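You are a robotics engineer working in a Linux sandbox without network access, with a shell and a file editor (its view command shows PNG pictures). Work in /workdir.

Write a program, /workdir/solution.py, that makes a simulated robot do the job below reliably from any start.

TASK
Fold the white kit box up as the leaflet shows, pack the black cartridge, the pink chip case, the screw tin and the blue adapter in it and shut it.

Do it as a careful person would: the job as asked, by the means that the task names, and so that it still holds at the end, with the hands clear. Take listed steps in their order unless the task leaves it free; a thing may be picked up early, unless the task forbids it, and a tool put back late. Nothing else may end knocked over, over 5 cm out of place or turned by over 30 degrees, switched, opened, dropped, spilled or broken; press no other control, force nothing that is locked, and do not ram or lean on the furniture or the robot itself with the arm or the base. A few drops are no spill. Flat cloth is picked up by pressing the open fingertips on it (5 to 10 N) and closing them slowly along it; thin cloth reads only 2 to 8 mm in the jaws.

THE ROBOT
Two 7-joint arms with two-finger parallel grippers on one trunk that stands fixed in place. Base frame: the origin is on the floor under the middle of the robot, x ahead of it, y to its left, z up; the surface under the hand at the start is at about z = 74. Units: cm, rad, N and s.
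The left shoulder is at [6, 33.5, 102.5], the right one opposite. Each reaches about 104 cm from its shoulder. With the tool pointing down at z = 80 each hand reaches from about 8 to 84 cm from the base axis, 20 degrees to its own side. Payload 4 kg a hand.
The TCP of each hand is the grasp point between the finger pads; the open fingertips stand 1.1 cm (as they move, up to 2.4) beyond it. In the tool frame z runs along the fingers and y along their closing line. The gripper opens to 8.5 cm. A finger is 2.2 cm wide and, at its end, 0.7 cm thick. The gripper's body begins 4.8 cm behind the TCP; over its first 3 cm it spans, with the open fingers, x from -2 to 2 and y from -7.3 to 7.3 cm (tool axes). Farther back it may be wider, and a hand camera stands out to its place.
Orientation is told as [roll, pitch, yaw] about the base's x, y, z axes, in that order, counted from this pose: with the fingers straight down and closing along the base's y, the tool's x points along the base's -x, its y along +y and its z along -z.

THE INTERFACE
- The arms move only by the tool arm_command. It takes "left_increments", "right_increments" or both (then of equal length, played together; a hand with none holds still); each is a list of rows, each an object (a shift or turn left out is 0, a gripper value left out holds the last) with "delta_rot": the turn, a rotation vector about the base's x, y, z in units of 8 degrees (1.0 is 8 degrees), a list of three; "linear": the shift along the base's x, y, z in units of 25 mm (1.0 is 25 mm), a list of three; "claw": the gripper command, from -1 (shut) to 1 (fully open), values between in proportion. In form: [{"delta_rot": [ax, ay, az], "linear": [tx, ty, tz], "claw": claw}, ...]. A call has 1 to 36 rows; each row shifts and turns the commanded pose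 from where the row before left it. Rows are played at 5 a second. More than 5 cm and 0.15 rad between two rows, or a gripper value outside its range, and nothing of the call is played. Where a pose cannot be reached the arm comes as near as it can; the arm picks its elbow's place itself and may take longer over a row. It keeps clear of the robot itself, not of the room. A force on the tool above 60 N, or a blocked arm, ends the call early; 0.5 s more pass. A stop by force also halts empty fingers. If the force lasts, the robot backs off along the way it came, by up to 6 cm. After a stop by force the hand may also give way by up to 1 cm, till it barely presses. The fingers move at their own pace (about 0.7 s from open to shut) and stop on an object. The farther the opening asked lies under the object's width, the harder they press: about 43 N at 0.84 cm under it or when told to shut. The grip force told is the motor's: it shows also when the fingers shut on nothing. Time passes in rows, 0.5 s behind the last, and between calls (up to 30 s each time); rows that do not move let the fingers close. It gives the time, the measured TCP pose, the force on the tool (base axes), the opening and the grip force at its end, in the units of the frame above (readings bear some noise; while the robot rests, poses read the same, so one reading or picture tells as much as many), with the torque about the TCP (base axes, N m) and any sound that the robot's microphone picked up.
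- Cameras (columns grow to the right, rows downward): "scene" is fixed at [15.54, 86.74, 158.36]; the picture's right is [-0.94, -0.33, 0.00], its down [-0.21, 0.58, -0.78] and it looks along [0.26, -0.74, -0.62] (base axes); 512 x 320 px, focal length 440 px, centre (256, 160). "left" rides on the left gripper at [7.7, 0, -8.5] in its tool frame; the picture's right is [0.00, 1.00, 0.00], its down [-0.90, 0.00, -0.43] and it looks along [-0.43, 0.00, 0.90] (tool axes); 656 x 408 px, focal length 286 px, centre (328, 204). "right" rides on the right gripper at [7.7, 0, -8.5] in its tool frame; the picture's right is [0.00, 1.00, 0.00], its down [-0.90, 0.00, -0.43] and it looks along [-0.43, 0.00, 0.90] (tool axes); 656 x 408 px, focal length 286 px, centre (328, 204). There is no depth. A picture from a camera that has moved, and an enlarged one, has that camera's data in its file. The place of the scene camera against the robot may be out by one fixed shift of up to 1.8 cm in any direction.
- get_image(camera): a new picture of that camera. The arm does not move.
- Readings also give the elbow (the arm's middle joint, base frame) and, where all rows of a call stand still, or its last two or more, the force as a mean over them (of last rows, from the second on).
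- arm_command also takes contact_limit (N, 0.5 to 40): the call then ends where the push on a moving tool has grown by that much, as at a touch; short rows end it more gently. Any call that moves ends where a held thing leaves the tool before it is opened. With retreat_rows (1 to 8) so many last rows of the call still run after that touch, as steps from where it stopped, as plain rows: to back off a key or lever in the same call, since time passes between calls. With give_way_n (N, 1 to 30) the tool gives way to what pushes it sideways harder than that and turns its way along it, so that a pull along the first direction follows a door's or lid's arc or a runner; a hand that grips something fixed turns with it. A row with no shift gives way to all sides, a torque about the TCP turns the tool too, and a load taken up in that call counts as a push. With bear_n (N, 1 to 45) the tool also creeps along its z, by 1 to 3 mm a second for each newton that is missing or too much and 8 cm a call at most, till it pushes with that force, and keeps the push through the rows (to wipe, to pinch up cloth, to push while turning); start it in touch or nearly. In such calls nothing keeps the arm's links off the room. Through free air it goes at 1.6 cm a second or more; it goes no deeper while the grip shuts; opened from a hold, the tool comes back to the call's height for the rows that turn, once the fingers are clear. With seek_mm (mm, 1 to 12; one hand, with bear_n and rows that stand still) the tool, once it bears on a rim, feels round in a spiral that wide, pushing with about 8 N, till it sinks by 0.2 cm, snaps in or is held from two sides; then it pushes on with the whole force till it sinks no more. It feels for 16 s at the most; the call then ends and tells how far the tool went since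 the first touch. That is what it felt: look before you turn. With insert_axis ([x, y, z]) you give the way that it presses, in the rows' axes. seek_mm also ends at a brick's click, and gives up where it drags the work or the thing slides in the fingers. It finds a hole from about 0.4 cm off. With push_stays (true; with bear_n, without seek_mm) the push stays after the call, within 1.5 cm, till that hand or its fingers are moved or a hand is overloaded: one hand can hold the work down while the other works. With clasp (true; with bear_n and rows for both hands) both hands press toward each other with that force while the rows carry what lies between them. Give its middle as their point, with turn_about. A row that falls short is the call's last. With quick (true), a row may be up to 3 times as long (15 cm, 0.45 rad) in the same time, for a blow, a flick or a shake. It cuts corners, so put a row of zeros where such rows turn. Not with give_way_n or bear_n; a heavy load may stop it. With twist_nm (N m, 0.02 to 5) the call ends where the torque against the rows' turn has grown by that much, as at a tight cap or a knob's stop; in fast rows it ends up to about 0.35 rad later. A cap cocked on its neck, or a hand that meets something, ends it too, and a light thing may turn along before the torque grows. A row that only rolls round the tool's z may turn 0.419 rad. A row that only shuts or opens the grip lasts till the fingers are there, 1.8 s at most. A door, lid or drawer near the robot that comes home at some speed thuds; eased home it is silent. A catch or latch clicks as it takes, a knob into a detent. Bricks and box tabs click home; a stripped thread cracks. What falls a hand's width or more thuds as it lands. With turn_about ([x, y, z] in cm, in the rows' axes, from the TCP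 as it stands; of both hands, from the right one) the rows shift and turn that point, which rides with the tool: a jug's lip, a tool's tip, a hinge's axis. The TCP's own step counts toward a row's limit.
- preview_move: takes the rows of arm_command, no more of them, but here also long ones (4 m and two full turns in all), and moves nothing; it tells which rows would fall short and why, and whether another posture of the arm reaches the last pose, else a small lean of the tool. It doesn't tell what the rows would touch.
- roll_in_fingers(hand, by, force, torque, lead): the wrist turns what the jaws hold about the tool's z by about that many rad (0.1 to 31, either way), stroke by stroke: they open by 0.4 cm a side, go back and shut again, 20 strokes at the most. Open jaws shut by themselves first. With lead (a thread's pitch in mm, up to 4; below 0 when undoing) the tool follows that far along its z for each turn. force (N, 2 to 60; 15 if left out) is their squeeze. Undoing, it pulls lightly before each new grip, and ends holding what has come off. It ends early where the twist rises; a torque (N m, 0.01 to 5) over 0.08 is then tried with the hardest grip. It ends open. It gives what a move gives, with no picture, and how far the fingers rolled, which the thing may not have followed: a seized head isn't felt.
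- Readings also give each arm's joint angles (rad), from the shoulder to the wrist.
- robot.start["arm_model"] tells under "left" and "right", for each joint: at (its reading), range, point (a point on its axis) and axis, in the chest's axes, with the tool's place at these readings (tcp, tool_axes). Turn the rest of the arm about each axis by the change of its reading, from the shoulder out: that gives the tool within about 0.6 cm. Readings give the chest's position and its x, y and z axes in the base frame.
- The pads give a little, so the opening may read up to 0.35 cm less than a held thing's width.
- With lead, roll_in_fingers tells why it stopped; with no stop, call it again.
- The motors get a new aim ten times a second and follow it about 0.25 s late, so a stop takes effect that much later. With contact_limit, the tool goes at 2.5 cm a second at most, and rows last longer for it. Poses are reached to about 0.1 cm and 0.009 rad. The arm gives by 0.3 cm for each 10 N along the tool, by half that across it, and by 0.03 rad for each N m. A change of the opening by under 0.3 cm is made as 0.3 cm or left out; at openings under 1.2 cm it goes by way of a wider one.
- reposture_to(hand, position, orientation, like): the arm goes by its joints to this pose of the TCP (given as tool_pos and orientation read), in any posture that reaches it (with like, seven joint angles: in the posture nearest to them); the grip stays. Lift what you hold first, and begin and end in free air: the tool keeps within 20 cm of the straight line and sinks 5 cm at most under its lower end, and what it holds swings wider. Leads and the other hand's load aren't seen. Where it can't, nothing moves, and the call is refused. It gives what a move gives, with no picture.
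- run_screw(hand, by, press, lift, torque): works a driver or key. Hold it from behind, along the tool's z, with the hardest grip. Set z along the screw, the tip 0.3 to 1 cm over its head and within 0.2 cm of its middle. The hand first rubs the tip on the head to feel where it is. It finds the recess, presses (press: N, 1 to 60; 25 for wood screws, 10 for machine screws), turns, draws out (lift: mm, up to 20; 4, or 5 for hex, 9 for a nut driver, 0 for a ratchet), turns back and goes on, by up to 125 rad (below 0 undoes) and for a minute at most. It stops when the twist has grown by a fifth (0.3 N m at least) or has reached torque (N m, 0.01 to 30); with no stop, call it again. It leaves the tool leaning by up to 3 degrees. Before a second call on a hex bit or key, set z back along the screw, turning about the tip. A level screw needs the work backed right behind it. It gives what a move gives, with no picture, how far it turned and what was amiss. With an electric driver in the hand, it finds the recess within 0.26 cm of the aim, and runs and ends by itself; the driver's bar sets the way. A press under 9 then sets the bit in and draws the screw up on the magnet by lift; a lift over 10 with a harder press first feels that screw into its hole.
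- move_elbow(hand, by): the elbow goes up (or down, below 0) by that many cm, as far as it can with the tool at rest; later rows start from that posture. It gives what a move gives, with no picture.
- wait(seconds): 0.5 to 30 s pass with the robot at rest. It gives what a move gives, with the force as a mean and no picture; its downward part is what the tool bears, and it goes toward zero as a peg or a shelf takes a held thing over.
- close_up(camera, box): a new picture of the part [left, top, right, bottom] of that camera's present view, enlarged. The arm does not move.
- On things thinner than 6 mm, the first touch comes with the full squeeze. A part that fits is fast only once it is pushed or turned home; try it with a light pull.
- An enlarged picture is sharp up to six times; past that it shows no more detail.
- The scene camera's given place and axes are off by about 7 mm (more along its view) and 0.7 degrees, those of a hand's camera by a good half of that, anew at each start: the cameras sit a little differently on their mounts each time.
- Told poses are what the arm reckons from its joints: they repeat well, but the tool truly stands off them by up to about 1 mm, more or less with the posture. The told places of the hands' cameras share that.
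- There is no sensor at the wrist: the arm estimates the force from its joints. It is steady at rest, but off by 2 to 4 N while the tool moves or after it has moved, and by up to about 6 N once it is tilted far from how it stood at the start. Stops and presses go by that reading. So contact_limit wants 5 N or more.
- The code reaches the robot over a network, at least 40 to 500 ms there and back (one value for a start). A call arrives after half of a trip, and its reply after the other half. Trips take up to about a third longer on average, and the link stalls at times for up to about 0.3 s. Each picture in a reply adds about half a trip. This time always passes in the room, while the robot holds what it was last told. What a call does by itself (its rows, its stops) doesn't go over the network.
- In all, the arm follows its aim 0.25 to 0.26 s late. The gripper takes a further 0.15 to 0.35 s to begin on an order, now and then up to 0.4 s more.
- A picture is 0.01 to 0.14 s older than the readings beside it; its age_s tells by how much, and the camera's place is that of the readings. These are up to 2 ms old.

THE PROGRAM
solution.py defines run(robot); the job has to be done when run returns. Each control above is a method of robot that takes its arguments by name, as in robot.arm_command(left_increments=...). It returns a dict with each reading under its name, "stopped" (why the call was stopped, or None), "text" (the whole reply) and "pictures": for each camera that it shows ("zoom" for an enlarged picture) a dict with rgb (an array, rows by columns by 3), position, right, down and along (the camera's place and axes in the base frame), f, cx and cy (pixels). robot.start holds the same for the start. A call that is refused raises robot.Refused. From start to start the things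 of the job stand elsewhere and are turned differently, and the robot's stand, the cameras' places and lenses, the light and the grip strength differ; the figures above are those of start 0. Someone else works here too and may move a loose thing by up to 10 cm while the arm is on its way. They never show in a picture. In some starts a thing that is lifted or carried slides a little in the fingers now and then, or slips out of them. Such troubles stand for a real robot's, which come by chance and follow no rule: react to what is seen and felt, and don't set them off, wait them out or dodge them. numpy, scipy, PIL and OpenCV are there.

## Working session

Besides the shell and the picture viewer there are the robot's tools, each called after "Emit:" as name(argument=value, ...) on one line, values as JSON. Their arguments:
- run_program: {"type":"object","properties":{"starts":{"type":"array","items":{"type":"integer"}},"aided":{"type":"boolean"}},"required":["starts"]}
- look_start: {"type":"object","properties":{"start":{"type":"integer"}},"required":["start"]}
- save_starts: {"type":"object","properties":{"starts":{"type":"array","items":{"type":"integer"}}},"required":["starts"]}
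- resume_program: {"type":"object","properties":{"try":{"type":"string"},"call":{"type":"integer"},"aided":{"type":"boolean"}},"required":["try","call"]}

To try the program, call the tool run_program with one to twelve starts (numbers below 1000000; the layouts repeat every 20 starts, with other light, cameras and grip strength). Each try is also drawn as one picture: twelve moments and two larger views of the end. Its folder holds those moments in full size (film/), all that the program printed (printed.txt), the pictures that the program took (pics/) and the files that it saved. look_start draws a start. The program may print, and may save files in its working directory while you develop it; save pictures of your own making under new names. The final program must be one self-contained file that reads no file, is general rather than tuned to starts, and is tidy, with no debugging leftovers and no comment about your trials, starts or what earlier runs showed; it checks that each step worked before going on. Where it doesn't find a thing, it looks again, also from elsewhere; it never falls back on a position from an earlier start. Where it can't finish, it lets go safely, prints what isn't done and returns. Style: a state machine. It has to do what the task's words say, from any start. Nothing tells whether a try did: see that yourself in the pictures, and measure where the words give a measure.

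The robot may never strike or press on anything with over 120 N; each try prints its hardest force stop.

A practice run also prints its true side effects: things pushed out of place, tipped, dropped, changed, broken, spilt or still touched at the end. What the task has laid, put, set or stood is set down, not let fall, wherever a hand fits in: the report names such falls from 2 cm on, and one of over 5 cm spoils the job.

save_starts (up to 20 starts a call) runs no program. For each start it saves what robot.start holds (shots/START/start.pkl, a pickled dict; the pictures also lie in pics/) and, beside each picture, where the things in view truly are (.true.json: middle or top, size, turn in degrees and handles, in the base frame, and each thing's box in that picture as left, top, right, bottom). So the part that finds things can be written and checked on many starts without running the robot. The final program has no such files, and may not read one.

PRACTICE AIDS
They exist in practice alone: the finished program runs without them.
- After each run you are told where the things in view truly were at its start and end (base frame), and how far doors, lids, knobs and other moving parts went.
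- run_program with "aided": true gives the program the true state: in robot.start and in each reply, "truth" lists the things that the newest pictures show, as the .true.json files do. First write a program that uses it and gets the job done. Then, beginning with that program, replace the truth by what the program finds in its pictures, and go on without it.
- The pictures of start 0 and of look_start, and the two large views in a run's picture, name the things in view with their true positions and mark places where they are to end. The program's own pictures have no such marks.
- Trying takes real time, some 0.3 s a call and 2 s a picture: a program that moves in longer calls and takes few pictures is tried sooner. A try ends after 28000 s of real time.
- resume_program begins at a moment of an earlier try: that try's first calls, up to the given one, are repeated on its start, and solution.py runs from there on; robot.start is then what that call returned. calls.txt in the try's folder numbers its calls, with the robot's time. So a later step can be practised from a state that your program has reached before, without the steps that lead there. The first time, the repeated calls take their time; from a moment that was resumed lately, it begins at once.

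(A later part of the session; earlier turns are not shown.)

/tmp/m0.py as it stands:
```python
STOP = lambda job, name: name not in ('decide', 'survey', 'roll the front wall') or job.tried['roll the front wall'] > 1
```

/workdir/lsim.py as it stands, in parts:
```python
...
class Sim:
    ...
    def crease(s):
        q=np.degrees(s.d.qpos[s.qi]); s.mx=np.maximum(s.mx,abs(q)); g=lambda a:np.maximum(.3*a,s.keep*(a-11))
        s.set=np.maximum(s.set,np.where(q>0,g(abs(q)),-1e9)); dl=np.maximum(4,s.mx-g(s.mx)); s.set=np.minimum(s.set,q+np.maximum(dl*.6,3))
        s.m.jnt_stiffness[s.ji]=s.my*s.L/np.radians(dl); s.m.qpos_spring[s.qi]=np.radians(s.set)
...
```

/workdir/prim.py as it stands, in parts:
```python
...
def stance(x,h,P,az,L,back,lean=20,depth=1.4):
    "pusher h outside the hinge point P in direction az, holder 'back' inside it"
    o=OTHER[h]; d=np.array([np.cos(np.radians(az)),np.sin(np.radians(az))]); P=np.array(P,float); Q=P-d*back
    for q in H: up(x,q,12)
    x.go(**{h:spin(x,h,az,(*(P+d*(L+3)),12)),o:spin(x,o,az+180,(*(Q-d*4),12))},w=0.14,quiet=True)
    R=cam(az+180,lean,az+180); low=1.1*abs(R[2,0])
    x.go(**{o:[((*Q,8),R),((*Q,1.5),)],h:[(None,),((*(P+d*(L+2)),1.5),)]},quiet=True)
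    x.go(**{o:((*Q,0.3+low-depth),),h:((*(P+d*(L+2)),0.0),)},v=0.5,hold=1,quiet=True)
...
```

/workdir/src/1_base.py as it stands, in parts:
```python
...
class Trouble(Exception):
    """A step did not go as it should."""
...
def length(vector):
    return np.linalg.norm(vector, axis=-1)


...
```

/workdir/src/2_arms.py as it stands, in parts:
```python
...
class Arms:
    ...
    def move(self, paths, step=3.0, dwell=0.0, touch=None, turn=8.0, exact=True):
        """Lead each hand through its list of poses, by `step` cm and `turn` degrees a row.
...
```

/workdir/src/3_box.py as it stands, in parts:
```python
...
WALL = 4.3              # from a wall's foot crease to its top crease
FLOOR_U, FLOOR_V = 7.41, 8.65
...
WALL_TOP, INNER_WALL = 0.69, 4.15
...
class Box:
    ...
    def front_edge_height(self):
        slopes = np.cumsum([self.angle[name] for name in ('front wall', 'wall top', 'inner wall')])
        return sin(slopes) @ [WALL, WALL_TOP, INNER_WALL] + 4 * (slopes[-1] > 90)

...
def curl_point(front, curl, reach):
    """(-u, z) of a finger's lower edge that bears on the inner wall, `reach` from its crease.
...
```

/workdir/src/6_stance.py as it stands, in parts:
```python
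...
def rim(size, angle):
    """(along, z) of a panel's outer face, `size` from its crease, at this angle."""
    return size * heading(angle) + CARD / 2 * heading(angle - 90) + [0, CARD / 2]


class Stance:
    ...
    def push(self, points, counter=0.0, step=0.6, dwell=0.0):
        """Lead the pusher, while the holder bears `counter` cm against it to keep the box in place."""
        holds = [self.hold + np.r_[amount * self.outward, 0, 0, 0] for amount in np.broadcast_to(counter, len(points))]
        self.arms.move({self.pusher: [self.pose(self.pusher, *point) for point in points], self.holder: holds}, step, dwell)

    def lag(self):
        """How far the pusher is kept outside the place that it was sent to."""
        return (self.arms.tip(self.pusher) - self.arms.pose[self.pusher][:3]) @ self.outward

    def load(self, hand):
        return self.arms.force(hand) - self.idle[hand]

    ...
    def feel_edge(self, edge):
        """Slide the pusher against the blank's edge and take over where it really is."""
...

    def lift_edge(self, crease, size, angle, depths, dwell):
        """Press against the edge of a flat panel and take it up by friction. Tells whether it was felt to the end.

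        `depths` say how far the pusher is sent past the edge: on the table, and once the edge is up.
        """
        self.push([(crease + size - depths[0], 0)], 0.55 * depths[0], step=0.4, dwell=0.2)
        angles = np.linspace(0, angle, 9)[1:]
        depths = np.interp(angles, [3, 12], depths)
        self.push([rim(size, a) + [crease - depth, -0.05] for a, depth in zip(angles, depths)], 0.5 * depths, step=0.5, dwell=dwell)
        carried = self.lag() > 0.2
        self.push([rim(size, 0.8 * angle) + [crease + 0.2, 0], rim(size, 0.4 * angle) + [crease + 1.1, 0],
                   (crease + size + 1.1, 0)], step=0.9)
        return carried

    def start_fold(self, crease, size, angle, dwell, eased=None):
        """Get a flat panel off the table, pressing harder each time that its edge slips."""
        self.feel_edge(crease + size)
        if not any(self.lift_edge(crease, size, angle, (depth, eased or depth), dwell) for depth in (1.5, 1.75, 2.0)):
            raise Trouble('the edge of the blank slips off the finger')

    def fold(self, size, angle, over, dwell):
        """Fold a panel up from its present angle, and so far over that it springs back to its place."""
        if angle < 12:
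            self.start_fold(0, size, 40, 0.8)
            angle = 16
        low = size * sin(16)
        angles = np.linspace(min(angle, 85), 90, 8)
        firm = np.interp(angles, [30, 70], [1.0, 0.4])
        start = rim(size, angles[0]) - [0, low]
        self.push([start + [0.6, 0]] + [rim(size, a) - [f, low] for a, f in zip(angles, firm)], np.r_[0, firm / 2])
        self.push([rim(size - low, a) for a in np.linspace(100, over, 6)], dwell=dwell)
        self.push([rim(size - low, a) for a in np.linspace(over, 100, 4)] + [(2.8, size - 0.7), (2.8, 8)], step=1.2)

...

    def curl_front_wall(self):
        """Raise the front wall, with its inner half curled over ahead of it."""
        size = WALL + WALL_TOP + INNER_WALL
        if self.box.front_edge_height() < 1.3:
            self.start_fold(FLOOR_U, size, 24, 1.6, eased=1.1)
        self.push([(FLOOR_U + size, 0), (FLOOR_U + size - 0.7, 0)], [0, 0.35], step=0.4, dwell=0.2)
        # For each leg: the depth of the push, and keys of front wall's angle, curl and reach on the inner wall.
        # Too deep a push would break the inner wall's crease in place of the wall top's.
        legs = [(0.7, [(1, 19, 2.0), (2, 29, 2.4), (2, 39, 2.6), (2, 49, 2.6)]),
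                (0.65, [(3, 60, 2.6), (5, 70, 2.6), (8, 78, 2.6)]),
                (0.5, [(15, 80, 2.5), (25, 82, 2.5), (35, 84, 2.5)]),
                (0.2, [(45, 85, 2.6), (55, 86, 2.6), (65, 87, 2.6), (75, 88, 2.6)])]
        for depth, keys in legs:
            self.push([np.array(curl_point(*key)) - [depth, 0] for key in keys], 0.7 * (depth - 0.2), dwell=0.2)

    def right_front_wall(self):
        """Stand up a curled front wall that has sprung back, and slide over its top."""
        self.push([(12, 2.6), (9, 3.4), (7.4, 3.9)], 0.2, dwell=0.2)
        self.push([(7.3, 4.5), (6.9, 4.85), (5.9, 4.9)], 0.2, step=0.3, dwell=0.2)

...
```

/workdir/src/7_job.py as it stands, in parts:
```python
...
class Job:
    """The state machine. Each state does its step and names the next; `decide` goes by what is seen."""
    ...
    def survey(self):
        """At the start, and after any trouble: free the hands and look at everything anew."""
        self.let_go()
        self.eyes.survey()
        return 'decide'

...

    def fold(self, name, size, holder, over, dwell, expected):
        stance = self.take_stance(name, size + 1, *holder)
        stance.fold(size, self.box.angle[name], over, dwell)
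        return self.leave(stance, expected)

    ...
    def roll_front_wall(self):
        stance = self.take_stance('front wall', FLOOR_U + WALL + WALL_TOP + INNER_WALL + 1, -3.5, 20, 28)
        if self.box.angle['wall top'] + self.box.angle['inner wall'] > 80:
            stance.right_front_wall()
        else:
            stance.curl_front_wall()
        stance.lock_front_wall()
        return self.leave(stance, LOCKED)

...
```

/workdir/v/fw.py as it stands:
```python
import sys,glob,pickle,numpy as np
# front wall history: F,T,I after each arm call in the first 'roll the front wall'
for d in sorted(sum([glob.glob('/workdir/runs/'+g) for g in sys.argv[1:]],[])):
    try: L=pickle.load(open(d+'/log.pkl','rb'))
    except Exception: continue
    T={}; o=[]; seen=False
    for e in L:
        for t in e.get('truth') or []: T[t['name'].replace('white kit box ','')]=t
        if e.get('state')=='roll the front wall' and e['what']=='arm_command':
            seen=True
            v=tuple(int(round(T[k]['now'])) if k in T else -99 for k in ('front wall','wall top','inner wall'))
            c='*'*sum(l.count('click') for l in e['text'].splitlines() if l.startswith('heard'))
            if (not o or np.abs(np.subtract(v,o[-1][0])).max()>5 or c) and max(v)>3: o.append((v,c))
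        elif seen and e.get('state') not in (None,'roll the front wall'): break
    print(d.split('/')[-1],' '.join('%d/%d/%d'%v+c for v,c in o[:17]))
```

```bash
cd /workdir && python3 - <<'E'
p='src/6_stance.py'; s=open(p).read()
a=s.index('    def lift_edge('); b=s.index('    def fold(self')
s=s[:a]+'''    def lift_edge(self, crease, size, angle, dwell, eased=None):
        """Press against the edge of a flat panel and take it up by friction, pressing harder each time that it slips.

        `eased` is how far the pusher is sent past the edge once that is off the table.
        """
        self.feel_edge(crease + size)
        angles = np.linspace(0, angle, 9)[1:]
        for more in (0.0, 0.25, 0.5):
            depths = np.interp(angles, [3, 10], [1.5, eased or 1.5]) + more
            self.push([(crease + size - 1.5 - more, 0)], 0.55 * (1.5 + more), step=0.4, dwell=0.2)
            self.push([rim(size, a) + [crease - depth, -0.05] for a, depth in zip(angles, depths)], 0.5 * depths,
                      step=0.5, dwell=dwell)
            if self.lag() > 0.2:
                return
            self.let_down(crease, size, angle)
        raise Trouble('the edge of the blank slips off the finger')

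    def let_down(self, crease, size, angle, height=0.0):
        """Let a lifted edge spring back, and wait outside it."""
        self.push([rim(size, 0.8 * angle) + [crease + 0.2, 0], rim(size, 0.4 * angle) + [crease + 1.1, 0],
                   (crease + size + 1.1, height)], step=0.9)

'''+s[b:]
s=s.replace('''            self.start_fold(0, size, 40, 0.8)
''','''            self.lift_edge(0, size, 40, 0.8)
            self.let_down(0, size, 40)
''')
a=s.index('    def curl_front_wall('); b=s.index('    def right_front_wall(')
s=s[:a]+'''    def curl(self, keys, depths, dwell=0.2):
        """Push the inner wall through keys of the front wall's angle, the curl and the finger's reach."""
        depths = np.broadcast_to(depths, len(keys))
        self.push([np.array(curl_point(*key)) - [depth, 0] for key, depth in zip(keys, depths)], 0.7 * (depths - 0.2), dwell=dwell)

    def crease_wall_top(self):
        """Break the wall top's crease. The edge goes up first: pushed in while low, it would break the inner wall's."""
        size = WALL + WALL_TOP + INNER_WALL
        self.lift_edge(FLOOR_U, size, 24, 0.2, eased=1.0)
        self.curl([(10, curl, INNER_WALL) for curl in (32, 43, 54, 64)], [1.15, 1.1, 1.0, 0.9], dwell=1.0)
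        self.let_down(FLOOR_U, size, 24, 0.6)

    def curl_front_wall(self):
        """Raise the front wall, with its inner half curled over ahead of it."""
        edge = FLOOR_U + WALL + WALL_TOP + INNER_WALL
        self.push([(edge + 0.5, 0.6), (edge - 0.9, 0.6)], [0, 0.35], step=0.5)
        self.curl([(0, 30, 2.4), (0, 40, 2.6), (0, 50, 2.6), (2, 60, 2.6), (4, 70, 2.6), (8, 78, 2.6)], [0.8] * 3 + [0.7] * 3)
        self.curl([(15, 80, 2.5), (25, 82, 2.5), (35, 84, 2.5)], 0.5)
        self.curl([(45, 85, 2.6), (55, 86, 2.6), (65, 87, 2.6), (75, 88, 2.6)], 0.2)

'''+s[b:]
open(p,'w').write(s)
p='src/7_job.py'; s=open(p).read()
s=s.replace('''        else:
            stance.curl_front_wall()
''','''        else:
            if self.box.front_edge_height() < 1.3:
                stance.crease_wall_top()
            stance.curl_front_wall()
''')
open(p,'w').write(s)
E
for s in 41 45 46 49 52 53 54 59; do grep -m1 "== roll the front" runs/063_start$s/log.txt; done; python3 v/res.py 063_start45 $(grep -m1 "== roll the front" runs/063_start45/log.txt | sed 's/.*#\([0-9]*\).*/\1/') /tmp/m0.py
```

```text
== roll the front wall None #88 t=199
== roll the front wall None #106 t=226
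== roll the front wall None #87 t=197
== roll the front wall None #98 t=216
== roll the front wall None #116 t=263
== roll the front wall None #87 t=191
== roll the front wall None #98 t=227
== roll the front wall None #98 t=219
```

```bash
cd /workdir && cat > v/resm.py <<'E'
"""resm.py more.py 'STATE' RUN...: dev solution that resumes any of these runs at the first STATE (or RUN:CALL); prints the calls"""
import sys,pickle,subprocess,os,re,numpy as np
f=lambda d:{k:np.round(v,4).tolist() for k,v in d.items()}
S=[]
for run in sys.argv[3:]:
    if ':' in run: run,call=run.split(':'); call=int(call)
    else: call=int(re.search(r'== '+sys.argv[2]+r'.*#(\d+)',open(f'/workdir/runs/{run}/log.txt').read()).group(1))
    L=pickle.load(open(f'/workdir/runs/{run}/log.pkl','rb'))
    e=[e for e in L if e['what'].startswith('eyes.') and e['call']>=call][0]
    r=[x for x in L if 'left_tool_pos' in x and x['call']<=call][-1]
    S.append(dict(key=list(r['left_tool_pos'])+list(r['right_tool_pos']),pose=np.round(e['pose'],3).tolist(),angle=f(e['angle']),parts=f(e['parts']),mounts=f(e['mounts']),wood=f(e['wood']),front=float([x for x in L if x['what']=='eyes.look'][0]['pose'][0]-19)))
    print(run,call)
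src=f'''
_init = Job.__init__
def _resumed(self, robot):
    _init(self, robot)
    r = self.arms.reading
    e = min({S}, key=lambda e: length(np.r_[r['left_tool_pos'], r['right_tool_pos']] - e['key']))
    self.box.pose = np.array(e['pose']); self.box.angle = e['angle']
    self.parts.update({{k: np.array(v) for k, v in e['parts'].items()}})
    for h, m in e['mounts'].items(): self.eyes.mounts[h][:] = m
    self.eyes.wood.update(e['wood'])
    t = self.eyes.table; t.front = e['front']; t.taken = lambda p: np.zeros(p.shape[:-1], bool)
    first = [globals().get('FIRST', 'decide')]
    self.states['survey'] = lambda: first.pop() if first and first[0] != 'survey' else self.survey()
Job.__init__ = _resumed
'''+open(sys.argv[1]).read()
open('/tmp/extra.py','w').write(src); subprocess.run(['/workdir/build','dev','/tmp/extra.py'],env=dict(os.environ,V='0'))
E
echo "STOP = lambda job, name: name not in ('decide', 'survey', 'roll the front wall') or job.tried['roll the front wall'] > 1" > /tmp/m0.py
python3 v/resm.py /tmp/m0.py 'roll the front' 063_start{41,45,46,49,52,53,54,59} 053_start{26,39}
```

```text
063_start41 88
063_start45 106
063_start46 87
063_start49 98
063_start52 116
063_start53 87
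063_start54 98
063_start59 98
053_start26 87
053_start39 98
```

Emit:
resume_program(try="063_start45", call=106, aided=true)

```text
start 45: the program ran to its end; ended at 324 s after 46 calls; force stops 0; side effects: none; picture: runs/064_start45/film.png
truly, at the start (base frame, cm): white kit box middle [42.6, -6.8, 74.1], turned -79.0 degrees; black cartridge middle [38.6, 26.4, 74.9], turned -78.0 degrees; white kit box inside top [42.8, -6.8, 74.3], turned -79.0 degrees; pink chip case middle [54.4, 14.9, 75.0], turned 83.0 degrees; screw tin middle [51.4, -25.5, 75.0], turned 44.0 degrees; blue adapter middle [44.1, -25.9, 74.8], turned 17.0 degrees; joystick cover middle [49.5, -43.0, 76.3], turned -88.0 degrees; fire button middle [37.5, -39.5, 75.4], turned -90.0 degrees; fire button middle [37.5, -45.9, 75.4], turned -90.0 degrees; white kit box right back ear middle [54.0, -15.5, 74.1], turned to 0.0 degrees (shut 90.0, open 0.0); white kit box right side middle [44.7, -17.4, 74.1], turned to 0.0 degrees (shut 90.0, open 0.0); white kit box left back ear middle [49.8, 5.6, 74.1], turned to 0.0 degrees (shut 90.0, open 0.0); joystick ball middle [35.5, -52.5, 75.6], turned -90.0 degrees; white kit box left lid wing middle [59.2, 6.5, 74.1], turned to 0.0 degrees (shut 90.0, open 0.0); white kit box right lid wing middle [63.0, -12.8, 74.1], turned to 0.0 degrees (shut 90.0, open 0.0); white kit box right front ear middle [35.1, -19.3, 74.1], turned to -0.0 degrees (shut 90.0, open 0.0)
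truly, at the end (base frame, cm): white kit box middle [41.1, -7.0, 74.1], turned -79.0 degrees; black cartridge middle [38.6, 26.4, 74.9], turned -78.0 degrees; white kit box inside top [41.2, -7.0, 74.3], turned -79.0 degrees; pink chip case middle [54.4, 14.9, 75.0], turned 83.0 degrees; screw tin middle [51.4, -25.5, 75.0], turned 44.0 degrees; blue adapter middle [42.0, -28.0, 74.8], turned 17.0 degrees; white kit box inner wall middle [32.5, -8.7, 78.9], turned to 72.2 degrees (shut 90.0, open 0.0); white kit box wall top middle [30.7, -9.1, 77.6], turned to 32.1 degrees (shut 90.0, open 0.0); white kit box right back ear middle [49.6, -11.9, 76.5], turned to 80.8 degrees (shut 90.0, open 0.0); white kit box left back ear middle [47.1, 0.8, 76.5], turned to 80.4 degrees (shut 90.0, open 0.0); white kit box back wall middle [50.4, -5.2, 74.2], turned to 0.1 degrees (shut 90.0, open 0.0); white kit box front wall middle [32.3, -8.8, 75.7], turned to 45.4 degrees (shut 90.0, open 0.0); white kit box right side middle [42.8, -15.7, 76.3], turned to 83.8 degrees (shut 90.0, open 0.0); white kit box right front ear middle [34.9, -14.6, 76.6], turned to 81.6 degrees (shut 90.0, open 0.0); white kit box left side middle [39.3, 1.7, 76.3], turned to 83.9 degrees (shut 90.0, open 0.0); white kit box left front ear middle [32.5, -2.4, 76.6], turned to 80.7 degrees (shut 90.0, open 0.0)
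truly, parts that move: white kit box right back ear turns from 90 (shut) to 0 (open) degrees: 0 at the start, -27.9 to 145.7 on the way, 80.8 at the end; white kit box right side turns from 90 (shut) to 0 (open) degrees: 0 at the start, 0 to 146.5 on the way, 83.8 at the end; white kit box left back ear turns from 90 (shut) to 0 (open) degrees: 0 at the start, -27.9 to 144.9 on the way, 80.4 at the end; white kit box left lid wing turns from 90 (shut) to 0 (open) degrees: 0 at the start, 0 to 0 on the way, 0 at the end; white kit box right lid wing turns from 90 (shut) to 0 (open) degrees: 0 at the start, 0 to 0 on the way, -0 at the end; white kit box right front ear turns from 90 (shut) to 0 (open) degrees: -0 at the start, -27.9 to 146.6 on the way, 81.6 at the end; white kit box front wall turns from 90 (shut) to 0 (open) degrees: -0 at the start, -0.1 to 90.8 on the way, 45.4 at the end; white kit box wall top turns from 90 (shut) to 0 (open) degrees: -0 at the start, -0 to 58.3 on the way, 32.1 at the end
calls 46 clock 323.3
```

Emit:
resume_program(try="053_start26", call=87, aided=true)

```text
start 26: the program ran to its end; ended at 262 s after 38 calls; force stops 1, the hardest at 64 N; side effects: none; picture: runs/065_start26/film.png
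truly, at the start (base frame, cm): white kit box middle [41.1, 6.1, 74.2], turned 16.0 degrees; black cartridge middle [61.6, 12.4, 74.9], turned 52.0 degrees; white kit box inside top [41.1, 6.3, 74.3], turned 16.0 degrees; pink chip case middle [57.3, 26.7, 75.0], turned 61.0 degrees; screw tin middle [68.5, -22.0, 75.0], turned -26.0 degrees; blue adapter middle [51.4, -30.3, 74.8], turned 10.0 degrees; white kit box inner wall middle [45.1, -7.9, 74.2], turned to 0.0 degrees (shut 90.0, open 0.0); white kit box wall top middle [44.4, -5.5, 74.2], turned to 0.0 degrees (shut 90.0, open 0.0); white kit box front wall middle [43.7, -3.1, 74.2], turned to -0.0 degrees (shut 90.0, open 0.0); white kit box right front ear middle [54.2, -0.4, 74.2], turned to -0.0 degrees (shut 90.0, open 0.0); white kit box back wall middle [38.5, 15.3, 74.2], turned to -0.1 degrees (shut 90.0, open 0.0); white kit box right back ear middle [48.9, 18.2, 74.2], turned to 0.0 degrees (shut 90.0, open 0.0); white kit box lid middle [36.1, 24.0, 74.1], turned to 0.1 degrees (shut 90.0, open 0.0); white kit box right side middle [51.5, 9.0, 74.2], turned to -0.0 degrees (shut 90.0, open 0.0); white kit box right lid wing middle [45.4, 27.0, 74.1], turned to 0.0 degrees (shut 90.0, open 0.0); white kit box left front ear middle [33.4, -6.3, 74.2], turned to -0.0 degrees (shut 90.0, open 0.0)
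truly, at the end (base frame, cm): white kit box middle [41.8, 6.2, 74.2], turned 15.0 degrees; black cartridge middle [61.6, 12.4, 74.9], turned 52.0 degrees; white kit box inside top [41.7, 6.3, 74.3], turned 15.0 degrees; pink chip case middle [57.3, 26.7, 75.0], turned 61.0 degrees; screw tin middle [68.5, -22.0, 75.0], turned -26.0 degrees; blue adapter middle [51.4, -30.3, 74.8], turned 10.0 degrees; white kit box right back ear middle [46.1, 15.0, 76.6], turned to 83.3 degrees (shut 90.0, open 0.0); white kit box right side middle [50.4, 8.6, 76.3], turned to 81.5 degrees (shut 90.0, open 0.0); white kit box inner wall middle [44.3, -3.0, 80.2], turned to 22.2 degrees (shut 90.0, open 0.0); white kit box right lid wing middle [46.2, 27.0, 74.2], turned to 0.0 degrees (shut 90.0, open 0.0); white kit box wall top middle [44.5, -3.5, 77.9], turned to 33.6 degrees (shut 90.0, open 0.0); white kit box right front ear middle [49.8, 0.8, 76.7], turned to 83.7 degrees (shut 90.0, open 0.0); white kit box back wall middle [39.2, 15.4, 74.1], turned to -0.0 degrees (shut 90.0, open 0.0); white kit box front wall middle [44.1, -2.2, 75.9], turned to 51.8 degrees (shut 90.0, open 0.0); white kit box lid middle [36.8, 24.1, 74.1], turned to 0.0 degrees (shut 90.0, open 0.0); joystick cover middle [49.5, -43.0, 76.3], turned -88.0 degrees
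truly, parts that move: white kit box inner wall turns from 90 (shut) to 0 (open) degrees: 0 at the start, 0 to 44.6 on the way, 22.2 at the end; white kit box wall top turns from 90 (shut) to 0 (open) degrees: 0 at the start, 0 to 63.4 on the way, 33.6 at the end; white kit box front wall turns from 90 (shut) to 0 (open) degrees: -0 at the start, -0.1 to 92.7 on the way, 51.8 at the end; white kit box right front ear turns from 90 (shut) to 0 (open) degrees: -0 at the start, -0 to 106.1 on the way, 83.7 at the end; white kit box back wall turns from 90 (shut) to 0 (open) degrees: -0.1 at the start, -0.1 to 0.3 on the way, -0 at the end; white kit box right back ear turns from 90 (shut) to 0 (open) degrees: 0 at the start, 0 to 83.3 on the way, 83.3 at the end; white kit box lid turns from 90 (shut) to 0 (open) degrees: 0.1 at the start, -0.1 to 0.1 on the way, 0 at the end; white kit box right side turns from 90 (shut) to 0 (open) degrees: -0 at the start, -0 to 83.7 on the way, 81.5 at the end
roll the front wall: a move was stopped (stopped in row 3 (right hand): the force on the tool passed its limit at 64 N (the readings are from after the stop); the commanded pose is now the measured one)
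calls 38 clock 261.7
```

```bash
cd /workdir && python3 v/fw.py '06[4-9]*'; for r in $(ls -d runs/06[45]*); do echo $r; grep -A26 -m1 "== roll the front" $r/log.txt | cut -c1-150 | tail -19; done
```

```text
064_start45 13/12/11 0/9/-1 4/29/60 30/32/62 70/32/63 74/32/69 91/28/99 89/41/110 90/47/120 91/56/123 88/48/110 91/57/122 87/45/104 91/53/123 52/32/73 45/32/73
065_start26 10/15/14 8/59/16 1/29/4 15/63/13 46/63/12 90/55/10 93/55/25 92/51/45 91/58/39
runs/064_start45
#11 L[4.5 -0.1 0.52|0 9 30] R[-17.6 -0.1 0.04|-9 1 3] 
#12 L[4.7 -0.2 0.51|8 4 26] R[-17.4 -0.2 0.02|-21 1 6] 
#13 L[4.9 -0.3 0.50|4 6 27] R[-16.4 -0.2 3.62|-8 -0 1]  F=13 T=12 I=11 box(43.2 -6.9 0.1 y11)
#14 L[4.8 -0.3 0.50|4 4 26] R[-13.5 -0.0 5.48|-0 1 -1]  F=0 T=9 I=-1
#15 L[4.8 -0.3 0.51|-1 6 28] R[-18.7 -0.1 0.68|1 0 0] 
#16 L[4.8 -0.3 0.51|4 4 27] R[-17.2 -0.1 0.60|-8 1 1] 
#17 L[4.9 -0.3 0.51|4 4 27] R[-13.0 -0.0 3.98|-5 2 2]  F=4 T=29 I=60
#18 L[4.9 -0.3 0.51|3 4 27] R[-10.5 -0.0 5.60|-4 1 -0]  F=30 T=32 I=62
#19 L[4.9 -0.3 0.51|0 6 28] R[-6.4 -0.0 5.81|0 1 2]  fl=84 fr=84 F=70
#20 L[4.9 -0.3 0.51|0 5 28] R[-6.0 -0.0 5.36|1 -0 3]  F=74 I=69
#21 L[4.9 -0.3 0.51|0 5 28] R[-5.8 -0.0 5.06|1 -1 16]  fl=88 fr=86 F=76 I=73
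#22 L[4.9 -0.3 0.51|-1 6 28] R[-2.7 0.2 3.00|3 1 17]  SL=83 SR=82 fl=92 fr=92 F=91 T=28 I=99
#23 L[4.9 -0.3 0.51|-8 8 36] R[-3.4 0.2 1.55|8 2 13]  SL=85 SR=85 fl=89 fr=89 F=89 T=41 I=110
#24 L[4.9 -0.4 0.53|-12 10 37] R[-4.4 0.0 0.68|9 3 -6]  T=47 I=120
#25 L[4.9 -0.4 0.54|-15 9 37] R[-5.1 -0.0 0.76|10 2 -6]  SL=87 SR=87 F=91 T=56 I=123
#26 L[4.9 -0.4 0.58|-19 10 40] R[-5.1 -0.1 0.87|22 0 -7]  T=58
#27 L[5.1 -0.6 0.58|-19 8 39] R[-5.2 -0.1 0.92|28 -1 -7]  I=121 B=2
#28 L[5.2 -0.8 0.56|-18 5 37] R[-5.7 -0.1 0.97|32 -1 -6]  box(42.8 -7.2 0.3 y11 t2)
#29 L[5.2 -0.8 0.53|1 -1 32] R[-4.3 -0.0 0.89|2 1 -2]  F=88 T=48 I=110 box(42.8 -7.2 0.1 y11)
runs/065_start26
#11 L[4.5 0.1 0.54|12 4 31] R[-17.7 0.0 -0.02|-12 -1 2] 
#12 L[4.4 0.0 0.54|18 3 32] R[-17.7 0.0 -0.01|-20 1 5] 
#13 L[4.4 0.0 0.55|12 4 31] R[-16.7 0.0 3.64|-9 0 2]  F=10 T=15 I=14
#14 L[4.3 -0.0 0.55|11 3 30] R[-13.8 0.1 5.33|-2 -2 0]  F=8 T=59 I=16
#15 L[4.3 0.0 0.57|4 4 29] R[-18.8 0.1 0.48|1 -2 -1]  F=1 T=29 I=4
#16 L[4.3 -0.0 0.56|9 3 30] R[-17.0 0.1 0.54|-3 -2 2]  T=31
#17 L[4.3 -0.0 0.56|9 2 30] R[-13.1 0.1 3.84|-4 -3 -0]  F=15 T=63 I=13
#18 L[4.3 -0.0 0.57|8 3 30] R[-10.6 0.1 5.56|-2 -3 -0]  F=46
#19 L[4.3 -0.0 0.57|5 3 29] R[-6.4 0.1 5.76|-1 -2 1]  fl=102 fr=102 F=90 T=55 I=10
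#20 L[4.3 -0.0 0.57|5 3 29] R[-6.1 0.1 5.46|-3 -0 6]  SL=80 SR=80 fl=106 fr=106 F=93 I=13
#21 L[4.3 -0.0 0.57|5 3 28] R[-6.0 0.1 5.12|-2 2 15]  I=25
#22 L[4.3 -0.0 0.57|3 2 27] R[-4.0 -0.0 4.65|-14 11 49]  SL=83 SR=83 T=51 I=45
#23 L[4.4 -0.1 0.59|3 -0 8] R[-3.9 -0.0 4.62|-0 1 5]  fl=97 fr=97 F=91 T=58 I=39   ! ['stopped in row 3 (right hand): the force on the tool passed its
!!  a move was stopped (stopped in row 3 (right hand): the force on the tool passed its limit at 64 N (the readings are from after the stop); the comm
== survey None #23 t=233
#24 L[4.3 -0.2 24.01|-1 1 2|j7 -134] R[-4.0 -0.1 23.83|2 -1 -1|j7 -107]  SR=82 fl=81 fr=84 F=52 T=34 I=22
#25 L[16.4 0.6 23.92|0 -1 0|j7 48] R[-26.1 11.8 23.80|0 -1 0|j7 121] 
#26 L[14.7 1.9 23.88|1 -1 2|j7 92] R[-23.8 12.4 23.79|1 -3 -1|j7 156] 
#29 L[4.5 -20.2 23.91|1 -1 2|j7 133] R[-26.4 -11.8 23.75|0 -2 1|j7 166] 
```

```bash
cd /workdir && cat > v/span.py <<'E'
import sys,glob,pickle,numpy as np
from scipy.spatial.transform import Rotation
D=np.diag([-1.,1,-1])
def tip(e,h):
    ax=Rotation.from_euler('xyz',e[h+'_orientation']).as_matrix()@D
    return np.array(e[h+'_tool_pos'])+ax[:,2]*2.4-[0,0,74]
R=[]
for d in sorted(sum([glob.glob('/workdir/runs/'+g) for g in sys.argv[1:]],[])):
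    try: L=pickle.load(open(d+'/log.pkl','rb'))
    except Exception: continue
    T={}; prev=None
    for e in L:
        for t in e.get('truth') or []: T[t['name'].replace('white kit box ','')]=t
        if e.get('state')=='roll the front wall' and e['what']=='arm_command':
            v=tuple(int(round(T[k]['now'])) if k in T else -99 for k in ('front wall','wall top','inner wall'))
            a,b=tip(e,'left'),tip(e,'right'); span=np.linalg.norm((a-b)[:2]); z=max(a[2],b[2])
            if max(v)>8 and prev:
                R.append((prev[0]-span,z-prev[1],v,d.split('/')[-1],prev[0])); break
            prev=span,min(a[2],b[2])
for r in sorted(R): print('%.2f z%.2f %s %s %.2f'%r)
E
python3 v/span.py '046*' '05*' '06*'
```

```text
-0.00 z-6.57 (52, 53, 62) 050_start1 23.05
0.88 z3.60 (13, 12, 11) 064_start45 22.10
0.89 z3.56 (11, 14, 12) 063_start53 22.23
0.95 z3.65 (12, 13, 12) 063_start45 22.08
0.99 z3.65 (10, 15, 14) 065_start26 22.04
1.03 z3.66 (11, 15, 14) 063_start54 22.04
1.03 z3.68 (10, 16, 14) 063_start49 22.12
1.04 z3.64 (9, 17, 14) 063_start41 22.10
1.05 z3.75 (12, 13, 12) 063_start59 22.24
1.05 z3.53 (7, 20, 14) 051_start9 22.10
1.10 z3.79 (10, 17, 14) 046_start14 22.21
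1.16 z3.68 (6, 23, 14) 058_start26 22.01
1.16 z3.73 (8, 20, 14) 063_start52 21.96
1.18 z3.58 (6, 22, 14) 051_start8 22.42
1.20 z3.75 (8, 21, 14) 063_start46 22.08
1.22 z3.69 (6, 24, 15) 053_start35 22.40
1.22 z3.64 (5, 24, 15) 051_start1 21.98
1.23 z3.72 (6, 24, 15) 046_start3 22.09
1.24 z3.67 (5, 26, 15) 051_start5 22.05
1.27 z3.69 (6, 24, 14) 053_start38 22.09
1.28 z3.72 (6, 24, 15) 046_start8 22.29
1.31 z3.75 (6, 26, 15) 046_start5 22.12
1.31 z3.70 (4, 28, 15) 053_start36 22.46
1.31 z3.65 (4, 28, 15) 051_start10 22.03
1.32 z3.69 (4, 27, 15) 046_start1 22.10
1.34 z3.69 (4, 29, 15) 052_start20 22.06
1.34 z3.73 (4, 29, 15) 046_start4 22.12
1.35 z3.77 (5, 26, 15) 053_start28 22.28
1.43 z3.60 (2, 31, 15) 051_start7 22.23
1.44 z3.66 (3, 31, 15) 051_start11 22.03
1.45 z3.73 (4, 28, 15) 051_start14 22.14
1.46 z3.80 (4, 30, 15) 053_start33 22.14
1.47 z3.67 (2, 32, 15) 052_start22 22.23
1.53 z3.72 (4, 30, 15) 053_start37 22.23
1.55 z3.77 (2, 34, 15) 046_start12 22.03
1.65 z3.61 (0, 37, 15) 053_start39 22.37
1.75 z3.71 (0, 30, 25) 059_start26 22.18
1.77 z3.73 (0, 27, 29) 056_start26 22.18
1.79 z3.72 (0, 22, 36) 054_start26 22.20
1.83 z3.71 (0, 19, 38) 055_start26 22.22
1.90 z3.71 (0, 20, 38) 053_start26 22.24
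```

```bash
cd /workdir && python3 - <<'E'
p='src/6_stance.py'; s=open(p).read()
a=s.index('    def lift_edge('); b=s.index('    def let_down(')
s=s[:a]+'''    def lift_edge(self, crease, size, angle, dwell, eased=1.5):
        """Press against the edge of a flat panel and take it up by friction, pressing harder each time that it slips.

        `eased` is how far the pusher is sent past the edge once that is off the table. Returns the
        span of the hands while the panel lay flat.
        """
        self.feel_edge(crease + size)
        angles = np.linspace(0, angle, 9)[1:]
        for more in (0.0, 0.25, 0.5):
            self.push([(crease + size - 1.5 - more, 0)], 0.55 * (1.5 + more), step=0.4, dwell=0.2)
            flat = self.span()
            depths = np.interp(angles, [3, 10], [1.5 + more, eased + more])
            self.push([rim(size, a) + [crease - depth, -0.05] for a, depth in zip(angles, depths)], 0.5 * depths,
                      step=0.5, dwell=dwell)
            if self.lag() > 0.2:
                return flat
            self.let_down(crease, size, angle)
        raise Trouble('the edge of the blank slips off the finger')

'''+s[b:]
s=s.replace('''    def let_down(self, crease, size, angle, height=0.0):''','''    def let_down(self, crease, size, angle):''').replace("(crease + size + 1.1, height)], step=0.9)","(crease + size + 1.1, 0)], step=0.9)")
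s=s.replace('''    def load(self, hand):''','''    def span(self):
        return (self.arms.tip(self.pusher) - self.arms.tip(self.holder)) @ self.outward

    def load(self, hand):''')
a=s.index('    def curl(self'); b=s.index('    def right_front_wall(')
s=s[:a]+'''    def crease_wall_top(self):
        """Lift the front edge, then push it in by a measured way: any less breaks no crease, any more the wrong one."""
        size = WALL + WALL_TOP + INNER_WALL
        flat = self.lift_edge(FLOOR_U, size, 24, 0.2, eased=1.0)
        for _ in range(5):
            missing = 1.4 - (flat - self.span())
            if missing < 0.12:
                break
            pose = self.arms.pose[self.pusher] - np.r_[min(missing, 0.3) * self.outward, 0, 0, 0]
            self.arms.move({self.pusher: [pose]}, step=0.15, dwell=0.4)
        self.let_down(FLOOR_U, size, 24)

    def curl_front_wall(self):
        """Raise the front wall, with its inner half curled over ahead of it."""
        edge = FLOOR_U + WALL + WALL_TOP + INNER_WALL
        self.push([(edge, 0), (edge - 0.8, 0)], [0, 0.4], step=0.4, dwell=0.2)
        # For each leg: the depth of the push, and keys of front wall's angle, curl and reach on the inner wall.
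        legs = [(0.85, [(0.5, 20, 2.1), (1, 29, 2.5), (1, 39, 2.7), (1, 49, 2.7)]),
                (0.7, [(2, 60, 2.6), (4, 70, 2.6), (8, 78, 2.6)]),
                (0.5, [(15, 80, 2.5), (25, 82, 2.5), (35, 84, 2.5)]),
                (0.2, [(45, 85, 2.6), (55, 86, 2.6), (65, 87, 2.6), (75, 88, 2.6)])]
        for depth, keys in legs:
            self.push([np.array(curl_point(*key)) - [depth, 0] for key in keys], 0.7 * (depth - 0.2), dwell=0.2)

'''+s[b:]
open(p,'w').write(s)
E
python3 v/resm.py /tmp/m0.py 'roll the front' 063_start{41,45,46,49,52,53,54,59} 053_start{26,39} >/dev/null
```

```text
(no output)
```

Emit:
resume_program(try="063_start45", call=106, aided=true)

```text
start 45: the program ran to its end; ended at 324 s after 48 calls; force stops 0; side effects: none; picture: runs/066_start45/film.png
truly, at the start (base frame, cm): white kit box middle [42.6, -6.8, 74.1], turned -79.0 degrees; black cartridge middle [38.6, 26.4, 74.9], turned -78.0 degrees; white kit box inside top [42.8, -6.8, 74.3], turned -79.0 degrees; pink chip case middle [54.4, 14.9, 75.0], turned 83.0 degrees; screw tin middle [51.4, -25.5, 75.0], turned 44.0 degrees; blue adapter middle [44.1, -25.9, 74.8], turned 17.0 degrees; joystick cover middle [49.5, -43.0, 76.3], turned -88.0 degrees; fire button middle [37.5, -39.5, 75.4], turned -90.0 degrees; fire button middle [37.5, -45.9, 75.4], turned -90.0 degrees; white kit box right back ear middle [54.0, -15.5, 74.1], turned to 0.0 degrees (shut 90.0, open 0.0); white kit box right side middle [44.7, -17.4, 74.1], turned to 0.0 degrees (shut 90.0, open 0.0); white kit box left back ear middle [49.8, 5.6, 74.1], turned to 0.0 degrees (shut 90.0, open 0.0); joystick ball middle [35.5, -52.5, 75.6], turned -90.0 degrees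; white kit box left lid wing middle [59.2, 6.5, 74.1], turned to 0.0 degrees (shut 90.0, open 0.0); white kit box right lid wing middle [63.0, -12.8, 74.1], turned to 0.0 degrees (shut 90.0, open 0.0); white kit box right front ear middle [35.1, -19.3, 74.1], turned to -0.0 degrees (shut 90.0, open 0.0)
truly, at the end (base frame, cm): white kit box middle [41.3, -6.9, 74.1], turned -79.0 degrees; black cartridge middle [38.6, 26.4, 74.9], turned -78.0 degrees; white kit box inside top [41.5, -6.9, 74.3], turned -79.0 degrees; pink chip case middle [54.4, 14.9, 75.0], turned 83.0 degrees; screw tin middle [51.4, -25.5, 75.0], turned 44.0 degrees; blue adapter middle [42.0, -28.0, 74.8], turned 17.0 degrees; white kit box right back ear middle [49.8, -11.7, 76.3], turned to 80.7 degrees (shut 90.0, open 0.0); white kit box left back ear middle [47.5, 0.6, 76.3], turned to 80.4 degrees (shut 90.0, open 0.0); white kit box wall top middle [34.4, -8.2, 78.5], turned to 89.0 degrees (shut 90.0, open 0.0); white kit box back wall middle [50.8, -5.2, 74.2], turned to 0.2 degrees (shut 90.0, open 0.0); white kit box front wall middle [34.0, -8.3, 76.3], turned to 89.3 degrees (shut 90.0, open 0.0); white kit box inner wall middle [34.7, -8.2, 76.3], turned to 90.0 degrees (shut 90.0, open 0.0); white kit box right side middle [43.0, -15.5, 76.3], turned to 89.3 degrees (shut 90.0, open 0.0); white kit box left side middle [39.7, 1.6, 76.3], turned to 89.5 degrees (shut 90.0, open 0.0); white kit box right front ear middle [35.5, -14.1, 76.3], turned to 89.5 degrees (shut 90.0, open 0.0); white kit box left front ear middle [33.3, -2.4, 76.3], turned to 89.5 degrees (shut 90.0, open 0.0)
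truly, parts that move: white kit box right back ear turns from 90 (shut) to 0 (open) degrees: 0 at the start, 0 to 80.9 on the way, 80.7 at the end; white kit box right side turns from 90 (shut) to 0 (open) degrees: 0 at the start, 0 to 90.6 on the way, 89.3 at the end; white kit box left back ear turns from 90 (shut) to 0 (open) degrees: 0 at the start, 0 to 80.5 on the way, 80.4 at the end; white kit box left lid wing turns from 90 (shut) to 0 (open) degrees: 0 at the start, 0 to 0 on the way, -0 at the end; white kit box right lid wing turns from 90 (shut) to 0 (open) degrees: 0 at the start, 0 to 0 on the way, -0 at the end; white kit box right front ear turns from 90 (shut) to 0 (open) degrees: -0 at the start, -0 to 89.5 on the way, 89.5 at the end; white kit box left side turns from 90 (shut) to 0 (open) degrees: 80 at the start, 78.7 to 90.6 on the way, 89.5 at the end; white kit box left front ear turns from 90 (shut) to 0 (open) degrees: 79.3 at the start, 79.3 to 98.5 on the way, 89.5 at the end
calls 48 clock 323.6
```

Emit:
resume_program(try="053_start26", call=87, aided=true)

```text
start 26: the program ran to its end; ended at 277 s after 47 calls; force stops 0; side effects: none; picture: runs/067_start26/film.png
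truly, at the start (base frame, cm): white kit box middle [41.1, 6.1, 74.2], turned 16.0 degrees; black cartridge middle [61.6, 12.4, 74.9], turned 52.0 degrees; white kit box inside top [41.1, 6.3, 74.3], turned 16.0 degrees; pink chip case middle [57.3, 26.7, 75.0], turned 61.0 degrees; screw tin middle [68.5, -22.0, 75.0], turned -26.0 degrees; blue adapter middle [51.4, -30.3, 74.8], turned 10.0 degrees; white kit box inner wall middle [45.1, -7.9, 74.2], turned to 0.0 degrees (shut 90.0, open 0.0); white kit box wall top middle [44.4, -5.5, 74.2], turned to 0.0 degrees (shut 90.0, open 0.0); white kit box front wall middle [43.7, -3.1, 74.2], turned to -0.0 degrees (shut 90.0, open 0.0); white kit box right front ear middle [54.2, -0.4, 74.2], turned to -0.0 degrees (shut 90.0, open 0.0); white kit box back wall middle [38.5, 15.3, 74.2], turned to -0.1 degrees (shut 90.0, open 0.0); white kit box right back ear middle [48.9, 18.2, 74.2], turned to 0.0 degrees (shut 90.0, open 0.0); white kit box lid middle [36.1, 24.0, 74.1], turned to 0.1 degrees (shut 90.0, open 0.0); white kit box right side middle [51.5, 9.0, 74.2], turned to -0.0 degrees (shut 90.0, open 0.0); white kit box right lid wing middle [45.4, 27.0, 74.1], turned to 0.0 degrees (shut 90.0, open 0.0); white kit box left front ear middle [33.4, -6.3, 74.2], turned to -0.0 degrees (shut 90.0, open 0.0)
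truly, at the end (base frame, cm): white kit box middle [42.0, 4.8, 74.1], turned 16.0 degrees; black cartridge middle [61.6, 12.4, 74.9], turned 52.0 degrees; white kit box inside top [42.0, 4.9, 74.3], turned 16.0 degrees; pink chip case middle [57.3, 26.7, 75.0], turned 61.0 degrees; screw tin middle [68.5, -22.0, 75.0], turned -26.0 degrees; white kit box right back ear middle [46.1, 13.6, 76.3], turned to 83.2 degrees (shut 90.0, open 0.0); white kit box left back ear middle [33.9, 10.3, 76.3], turned to 79.7 degrees (shut 90.0, open 0.0); white kit box wall top middle [43.9, -2.1, 78.5], turned to 85.2 degrees (shut 90.0, open 0.0); white kit box back wall middle [39.4, 14.0, 74.2], turned to 0.4 degrees (shut 90.0, open 0.0); white kit box front wall middle [44.0, -2.4, 76.3], turned to 89.3 degrees (shut 90.0, open 0.0); white kit box inner wall middle [43.8, -1.7, 76.4], turned to 93.8 degrees (shut 90.0, open 0.0); white kit box right side middle [50.4, 7.1, 76.3], turned to 88.7 degrees (shut 90.0, open 0.0); white kit box left side middle [33.6, 2.4, 76.3], turned to 88.8 degrees (shut 90.0, open 0.0); white kit box left front ear middle [38.1, -3.7, 76.4], turned to 89.5 degrees (shut 90.0, open 0.0); white kit box right front ear middle [49.7, -0.4, 76.4], turned to 89.5 degrees (shut 90.0, open 0.0); white kit box lid middle [37.0, 22.7, 74.2], turned to -0.4 degrees (shut 90.0, open 0.0)
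truly, parts that move: white kit box inner wall turns from 90 (shut) to 0 (open) degrees: 0 at the start, 0 to 108.4 on the way, 93.8 at the end; white kit box wall top turns from 90 (shut) to 0 (open) degrees: 0 at the start, 0 to 98.3 on the way, 85.2 at the end; white kit box front wall turns from 90 (shut) to 0 (open) degrees: -0 at the start, -0.1 to 90.7 on the way, 89.3 at the end; white kit box right front ear turns from 90 (shut) to 0 (open) degrees: -0 at the start, -0 to 105.9 on the way, 89.5 at the end; white kit box back wall turns from 90 (shut) to 0 (open) degrees: -0.1 at the start, -0.1 to 1.1 on the way, 0.4 at the end; white kit box right back ear turns from 90 (shut) to 0 (open) degrees: 0 at the start, 0 to 83.3 on the way, 83.2 at the end; white kit box lid turns from 90 (shut) to 0 (open) degrees: 0.1 at the start, -0.4 to 0.1 on the way, -0.4 at the end; white kit box right side turns from 90 (shut) to 0 (open) degrees: -0 at the start, -0 to 90.3 on the way, 88.7 at the end
calls 47 clock 276.6
```

```bash
cd /workdir && python3 v/fw.py '06[6-9]*'; for r in $(ls -d runs/06[67]*); do echo $r; grep -A24 -m1 "== roll the front" $r/log.txt | cut -c1-130 | tail -16; done
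```

```text
066_start45 13/12/11 2/33/15 0/12/0 0/38/13 9/68/12 35/72/9 75/73/8 78/90/11 91/98/35 90/98/57 88/95/64 88/83/82 89/77/91 89/71/104 90/78/102 91/89/90**
067_start26 10/15/14 2/33/15 0/12/0 0/44/13 10/69/11 38/75/9 82/68/8 86/83/10 91/98/33 90/98/56 88/96/63 88/85/79 88/80/87 89/74/98 88/75/84 89/73/98 90/72/108
runs/066_start45
#12 L[4.8 -0.2 0.51|9 4 25] R[-17.3 -0.2 0.02|-21 1 6]  box(43.1 -6.9 0.1 y11)
#13 L[4.9 -0.3 0.50|6 6 26] R[-16.4 -0.2 3.66|-9 -1 2]  F=13 T=12 I=11
#14 R[-16.3 -0.2 3.70|-11 -1 4]  T=14 I=13
#15 R[-15.7 -0.2 3.77|-8 -0 4]  F=2 T=33 I=15
#16 L[4.9 -0.3 0.51|-0 6 28] R[-18.7 -0.0 0.02|0 1 0]  F=0 T=12 I=-0
#17 L[4.9 -0.3 0.51|5 6 27] R[-17.1 -0.0 0.03|-6 1 1] 
#18 L[4.9 -0.3 0.50|6 5 26] R[-15.6 -0.1 2.70|-9 1 4]  T=38 I=13
#19 L[4.9 -0.3 0.51|5 6 27] R[-12.8 -0.1 3.98|-4 1 0]  F=9 T=68
#20 L[4.9 -0.3 0.51|4 6 27] R[-10.4 -0.0 5.60|-4 0 0]  F=35 T=72 I=9
#21 L[4.9 -0.3 0.51|2 6 27] R[-6.4 0.0 5.84|-2 1 3]  fl=92 F=75
#22 L[4.9 -0.3 0.51|2 6 27] R[-5.9 -0.0 5.53|0 -0 8]  fl=98 F=80 T=74
#23 L[4.9 -0.3 0.51|1 6 27] R[-5.8 -0.0 4.66|0 -1 6]  SL=88 SR=88 fl=95 F=78 T=90 I=11
#24 L[4.9 -0.3 0.51|0 6 28] R[-3.0 0.1 2.34|2 3 5]  SL=91 SR=91 fl=92 F=91 T=98 I=35
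#25 L[4.9 -0.3 0.52|-7 10 36] R[-3.7 0.1 1.13|6 1 6]  fl=90 I=57
#26 L[5.0 -0.3 0.53|-11 10 36] R[-3.8 0.1 1.11|15 2 2]  F=88 T=97 I=61
#27 L[4.9 -0.3 0.53|-15 11 37] R[-4.0 0.1 1.19|23 1 -1]  T=95 I=64
runs/067_start26
#12 L[4.3 0.0 0.55|17 2 29] R[-17.7 0.0 -0.01|-20 -0 6] 
#13 L[4.3 0.0 0.56|13 2 28] R[-16.7 0.0 3.65|-9 -0 2]  F=10 T=15 I=14
#14 R[-16.2 0.0 3.67|-8 -1 2]  F=2 T=33
#15 L[4.3 0.0 0.57|5 4 27] R[-18.9 0.0 -0.02|-1 -1 1]  F=0 T=12 I=0
#16 L[4.3 0.0 0.56|11 2 28] R[-17.6 0.0 -0.02|-10 -3 5] 
#17 L[4.3 -0.0 0.56|11 2 28] R[-15.7 0.0 2.66|-6 -2 3]  T=44 I=13
#18 L[4.3 -0.0 0.56|11 3 28] R[-13.1 0.1 3.82|-3 -1 -0]  F=10 T=69 I=11
#19 L[4.3 -0.0 0.57|8 4 27] R[-10.6 0.1 5.45|-3 -1 -0]  F=38 T=75 I=9
#20 L[4.3 -0.0 0.57|5 4 29] R[-6.5 0.1 5.70|-0 -1 3]  fl=99 fr=98 F=82 T=68
#21 L[4.3 -0.0 0.57|5 4 29] R[-6.0 0.1 5.42|1 0 4]  SL=80 SR=80 fl=106 fr=106 F=87
#22 L[4.3 -0.0 0.57|5 4 29] R[-5.9 0.1 4.66|0 -0 8]  SL=87 SR=87 fl=105 T=83
#23 L[4.3 -0.0 0.57|4 4 29] R[-3.1 0.1 2.18|0 0 4]  SL=90 SR=90 fl=91 fr=92 F=91 T=98 I=33
#24 L[4.3 -0.0 0.56|-4 5 36] R[-4.0 0.1 0.84|4 -1 4]  fr=90 I=56
#25 L[4.3 -0.0 0.58|-9 5 34] R[-4.2 0.2 0.83|10 0 1]  fl=90 F=88 I=61
#26 L[4.3 -0.0 0.59|-14 6 34] R[-4.3 0.2 0.86|20 -2 -2]  T=96 I=63
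#27 L[4.7 -0.2 0.57|-15 2 32] R[-4.8 0.1 1.20|23 1 7]  T=85 I=79
```

```bash
cd /workdir && python3 - <<'E'
p='src/6_stance.py'; s=open(p).read()
a=s.index('        for _ in range(5):\n            missing'); b=s.index('        self.let_down(FLOOR_U, size, 24)')
s=s[:a]+'''        for _ in range(9):
            if flat - self.span() > 1.22:
                break
            self.arms.move({self.pusher: [self.arms.pose[self.pusher] - np.r_[0.15 * self.outward, 0, 0, 0]]}, dwell=0.4)
'''+s[b:]
s=s.replace("(0.85, [(0.5, 20, 2.1), (1, 29, 2.5), (1, 39, 2.7), (1, 49, 2.7)])","(0.85, [(0, 20, 2.0), (0, 30, 2.4), (0, 40, 2.6), (0, 50, 2.7)])")
s=s.replace("[(45, 85, 2.6), (55, 86, 2.6), (65, 87, 2.6), (75, 88, 2.6)]","[(45, 85, 2.6), (55, 87, 2.6), (65, 89, 2.6), (74, 92, 2.6)]")
open(p,'w').write(s)
E
V=0 ./build dev
```

```text
(no output)
```

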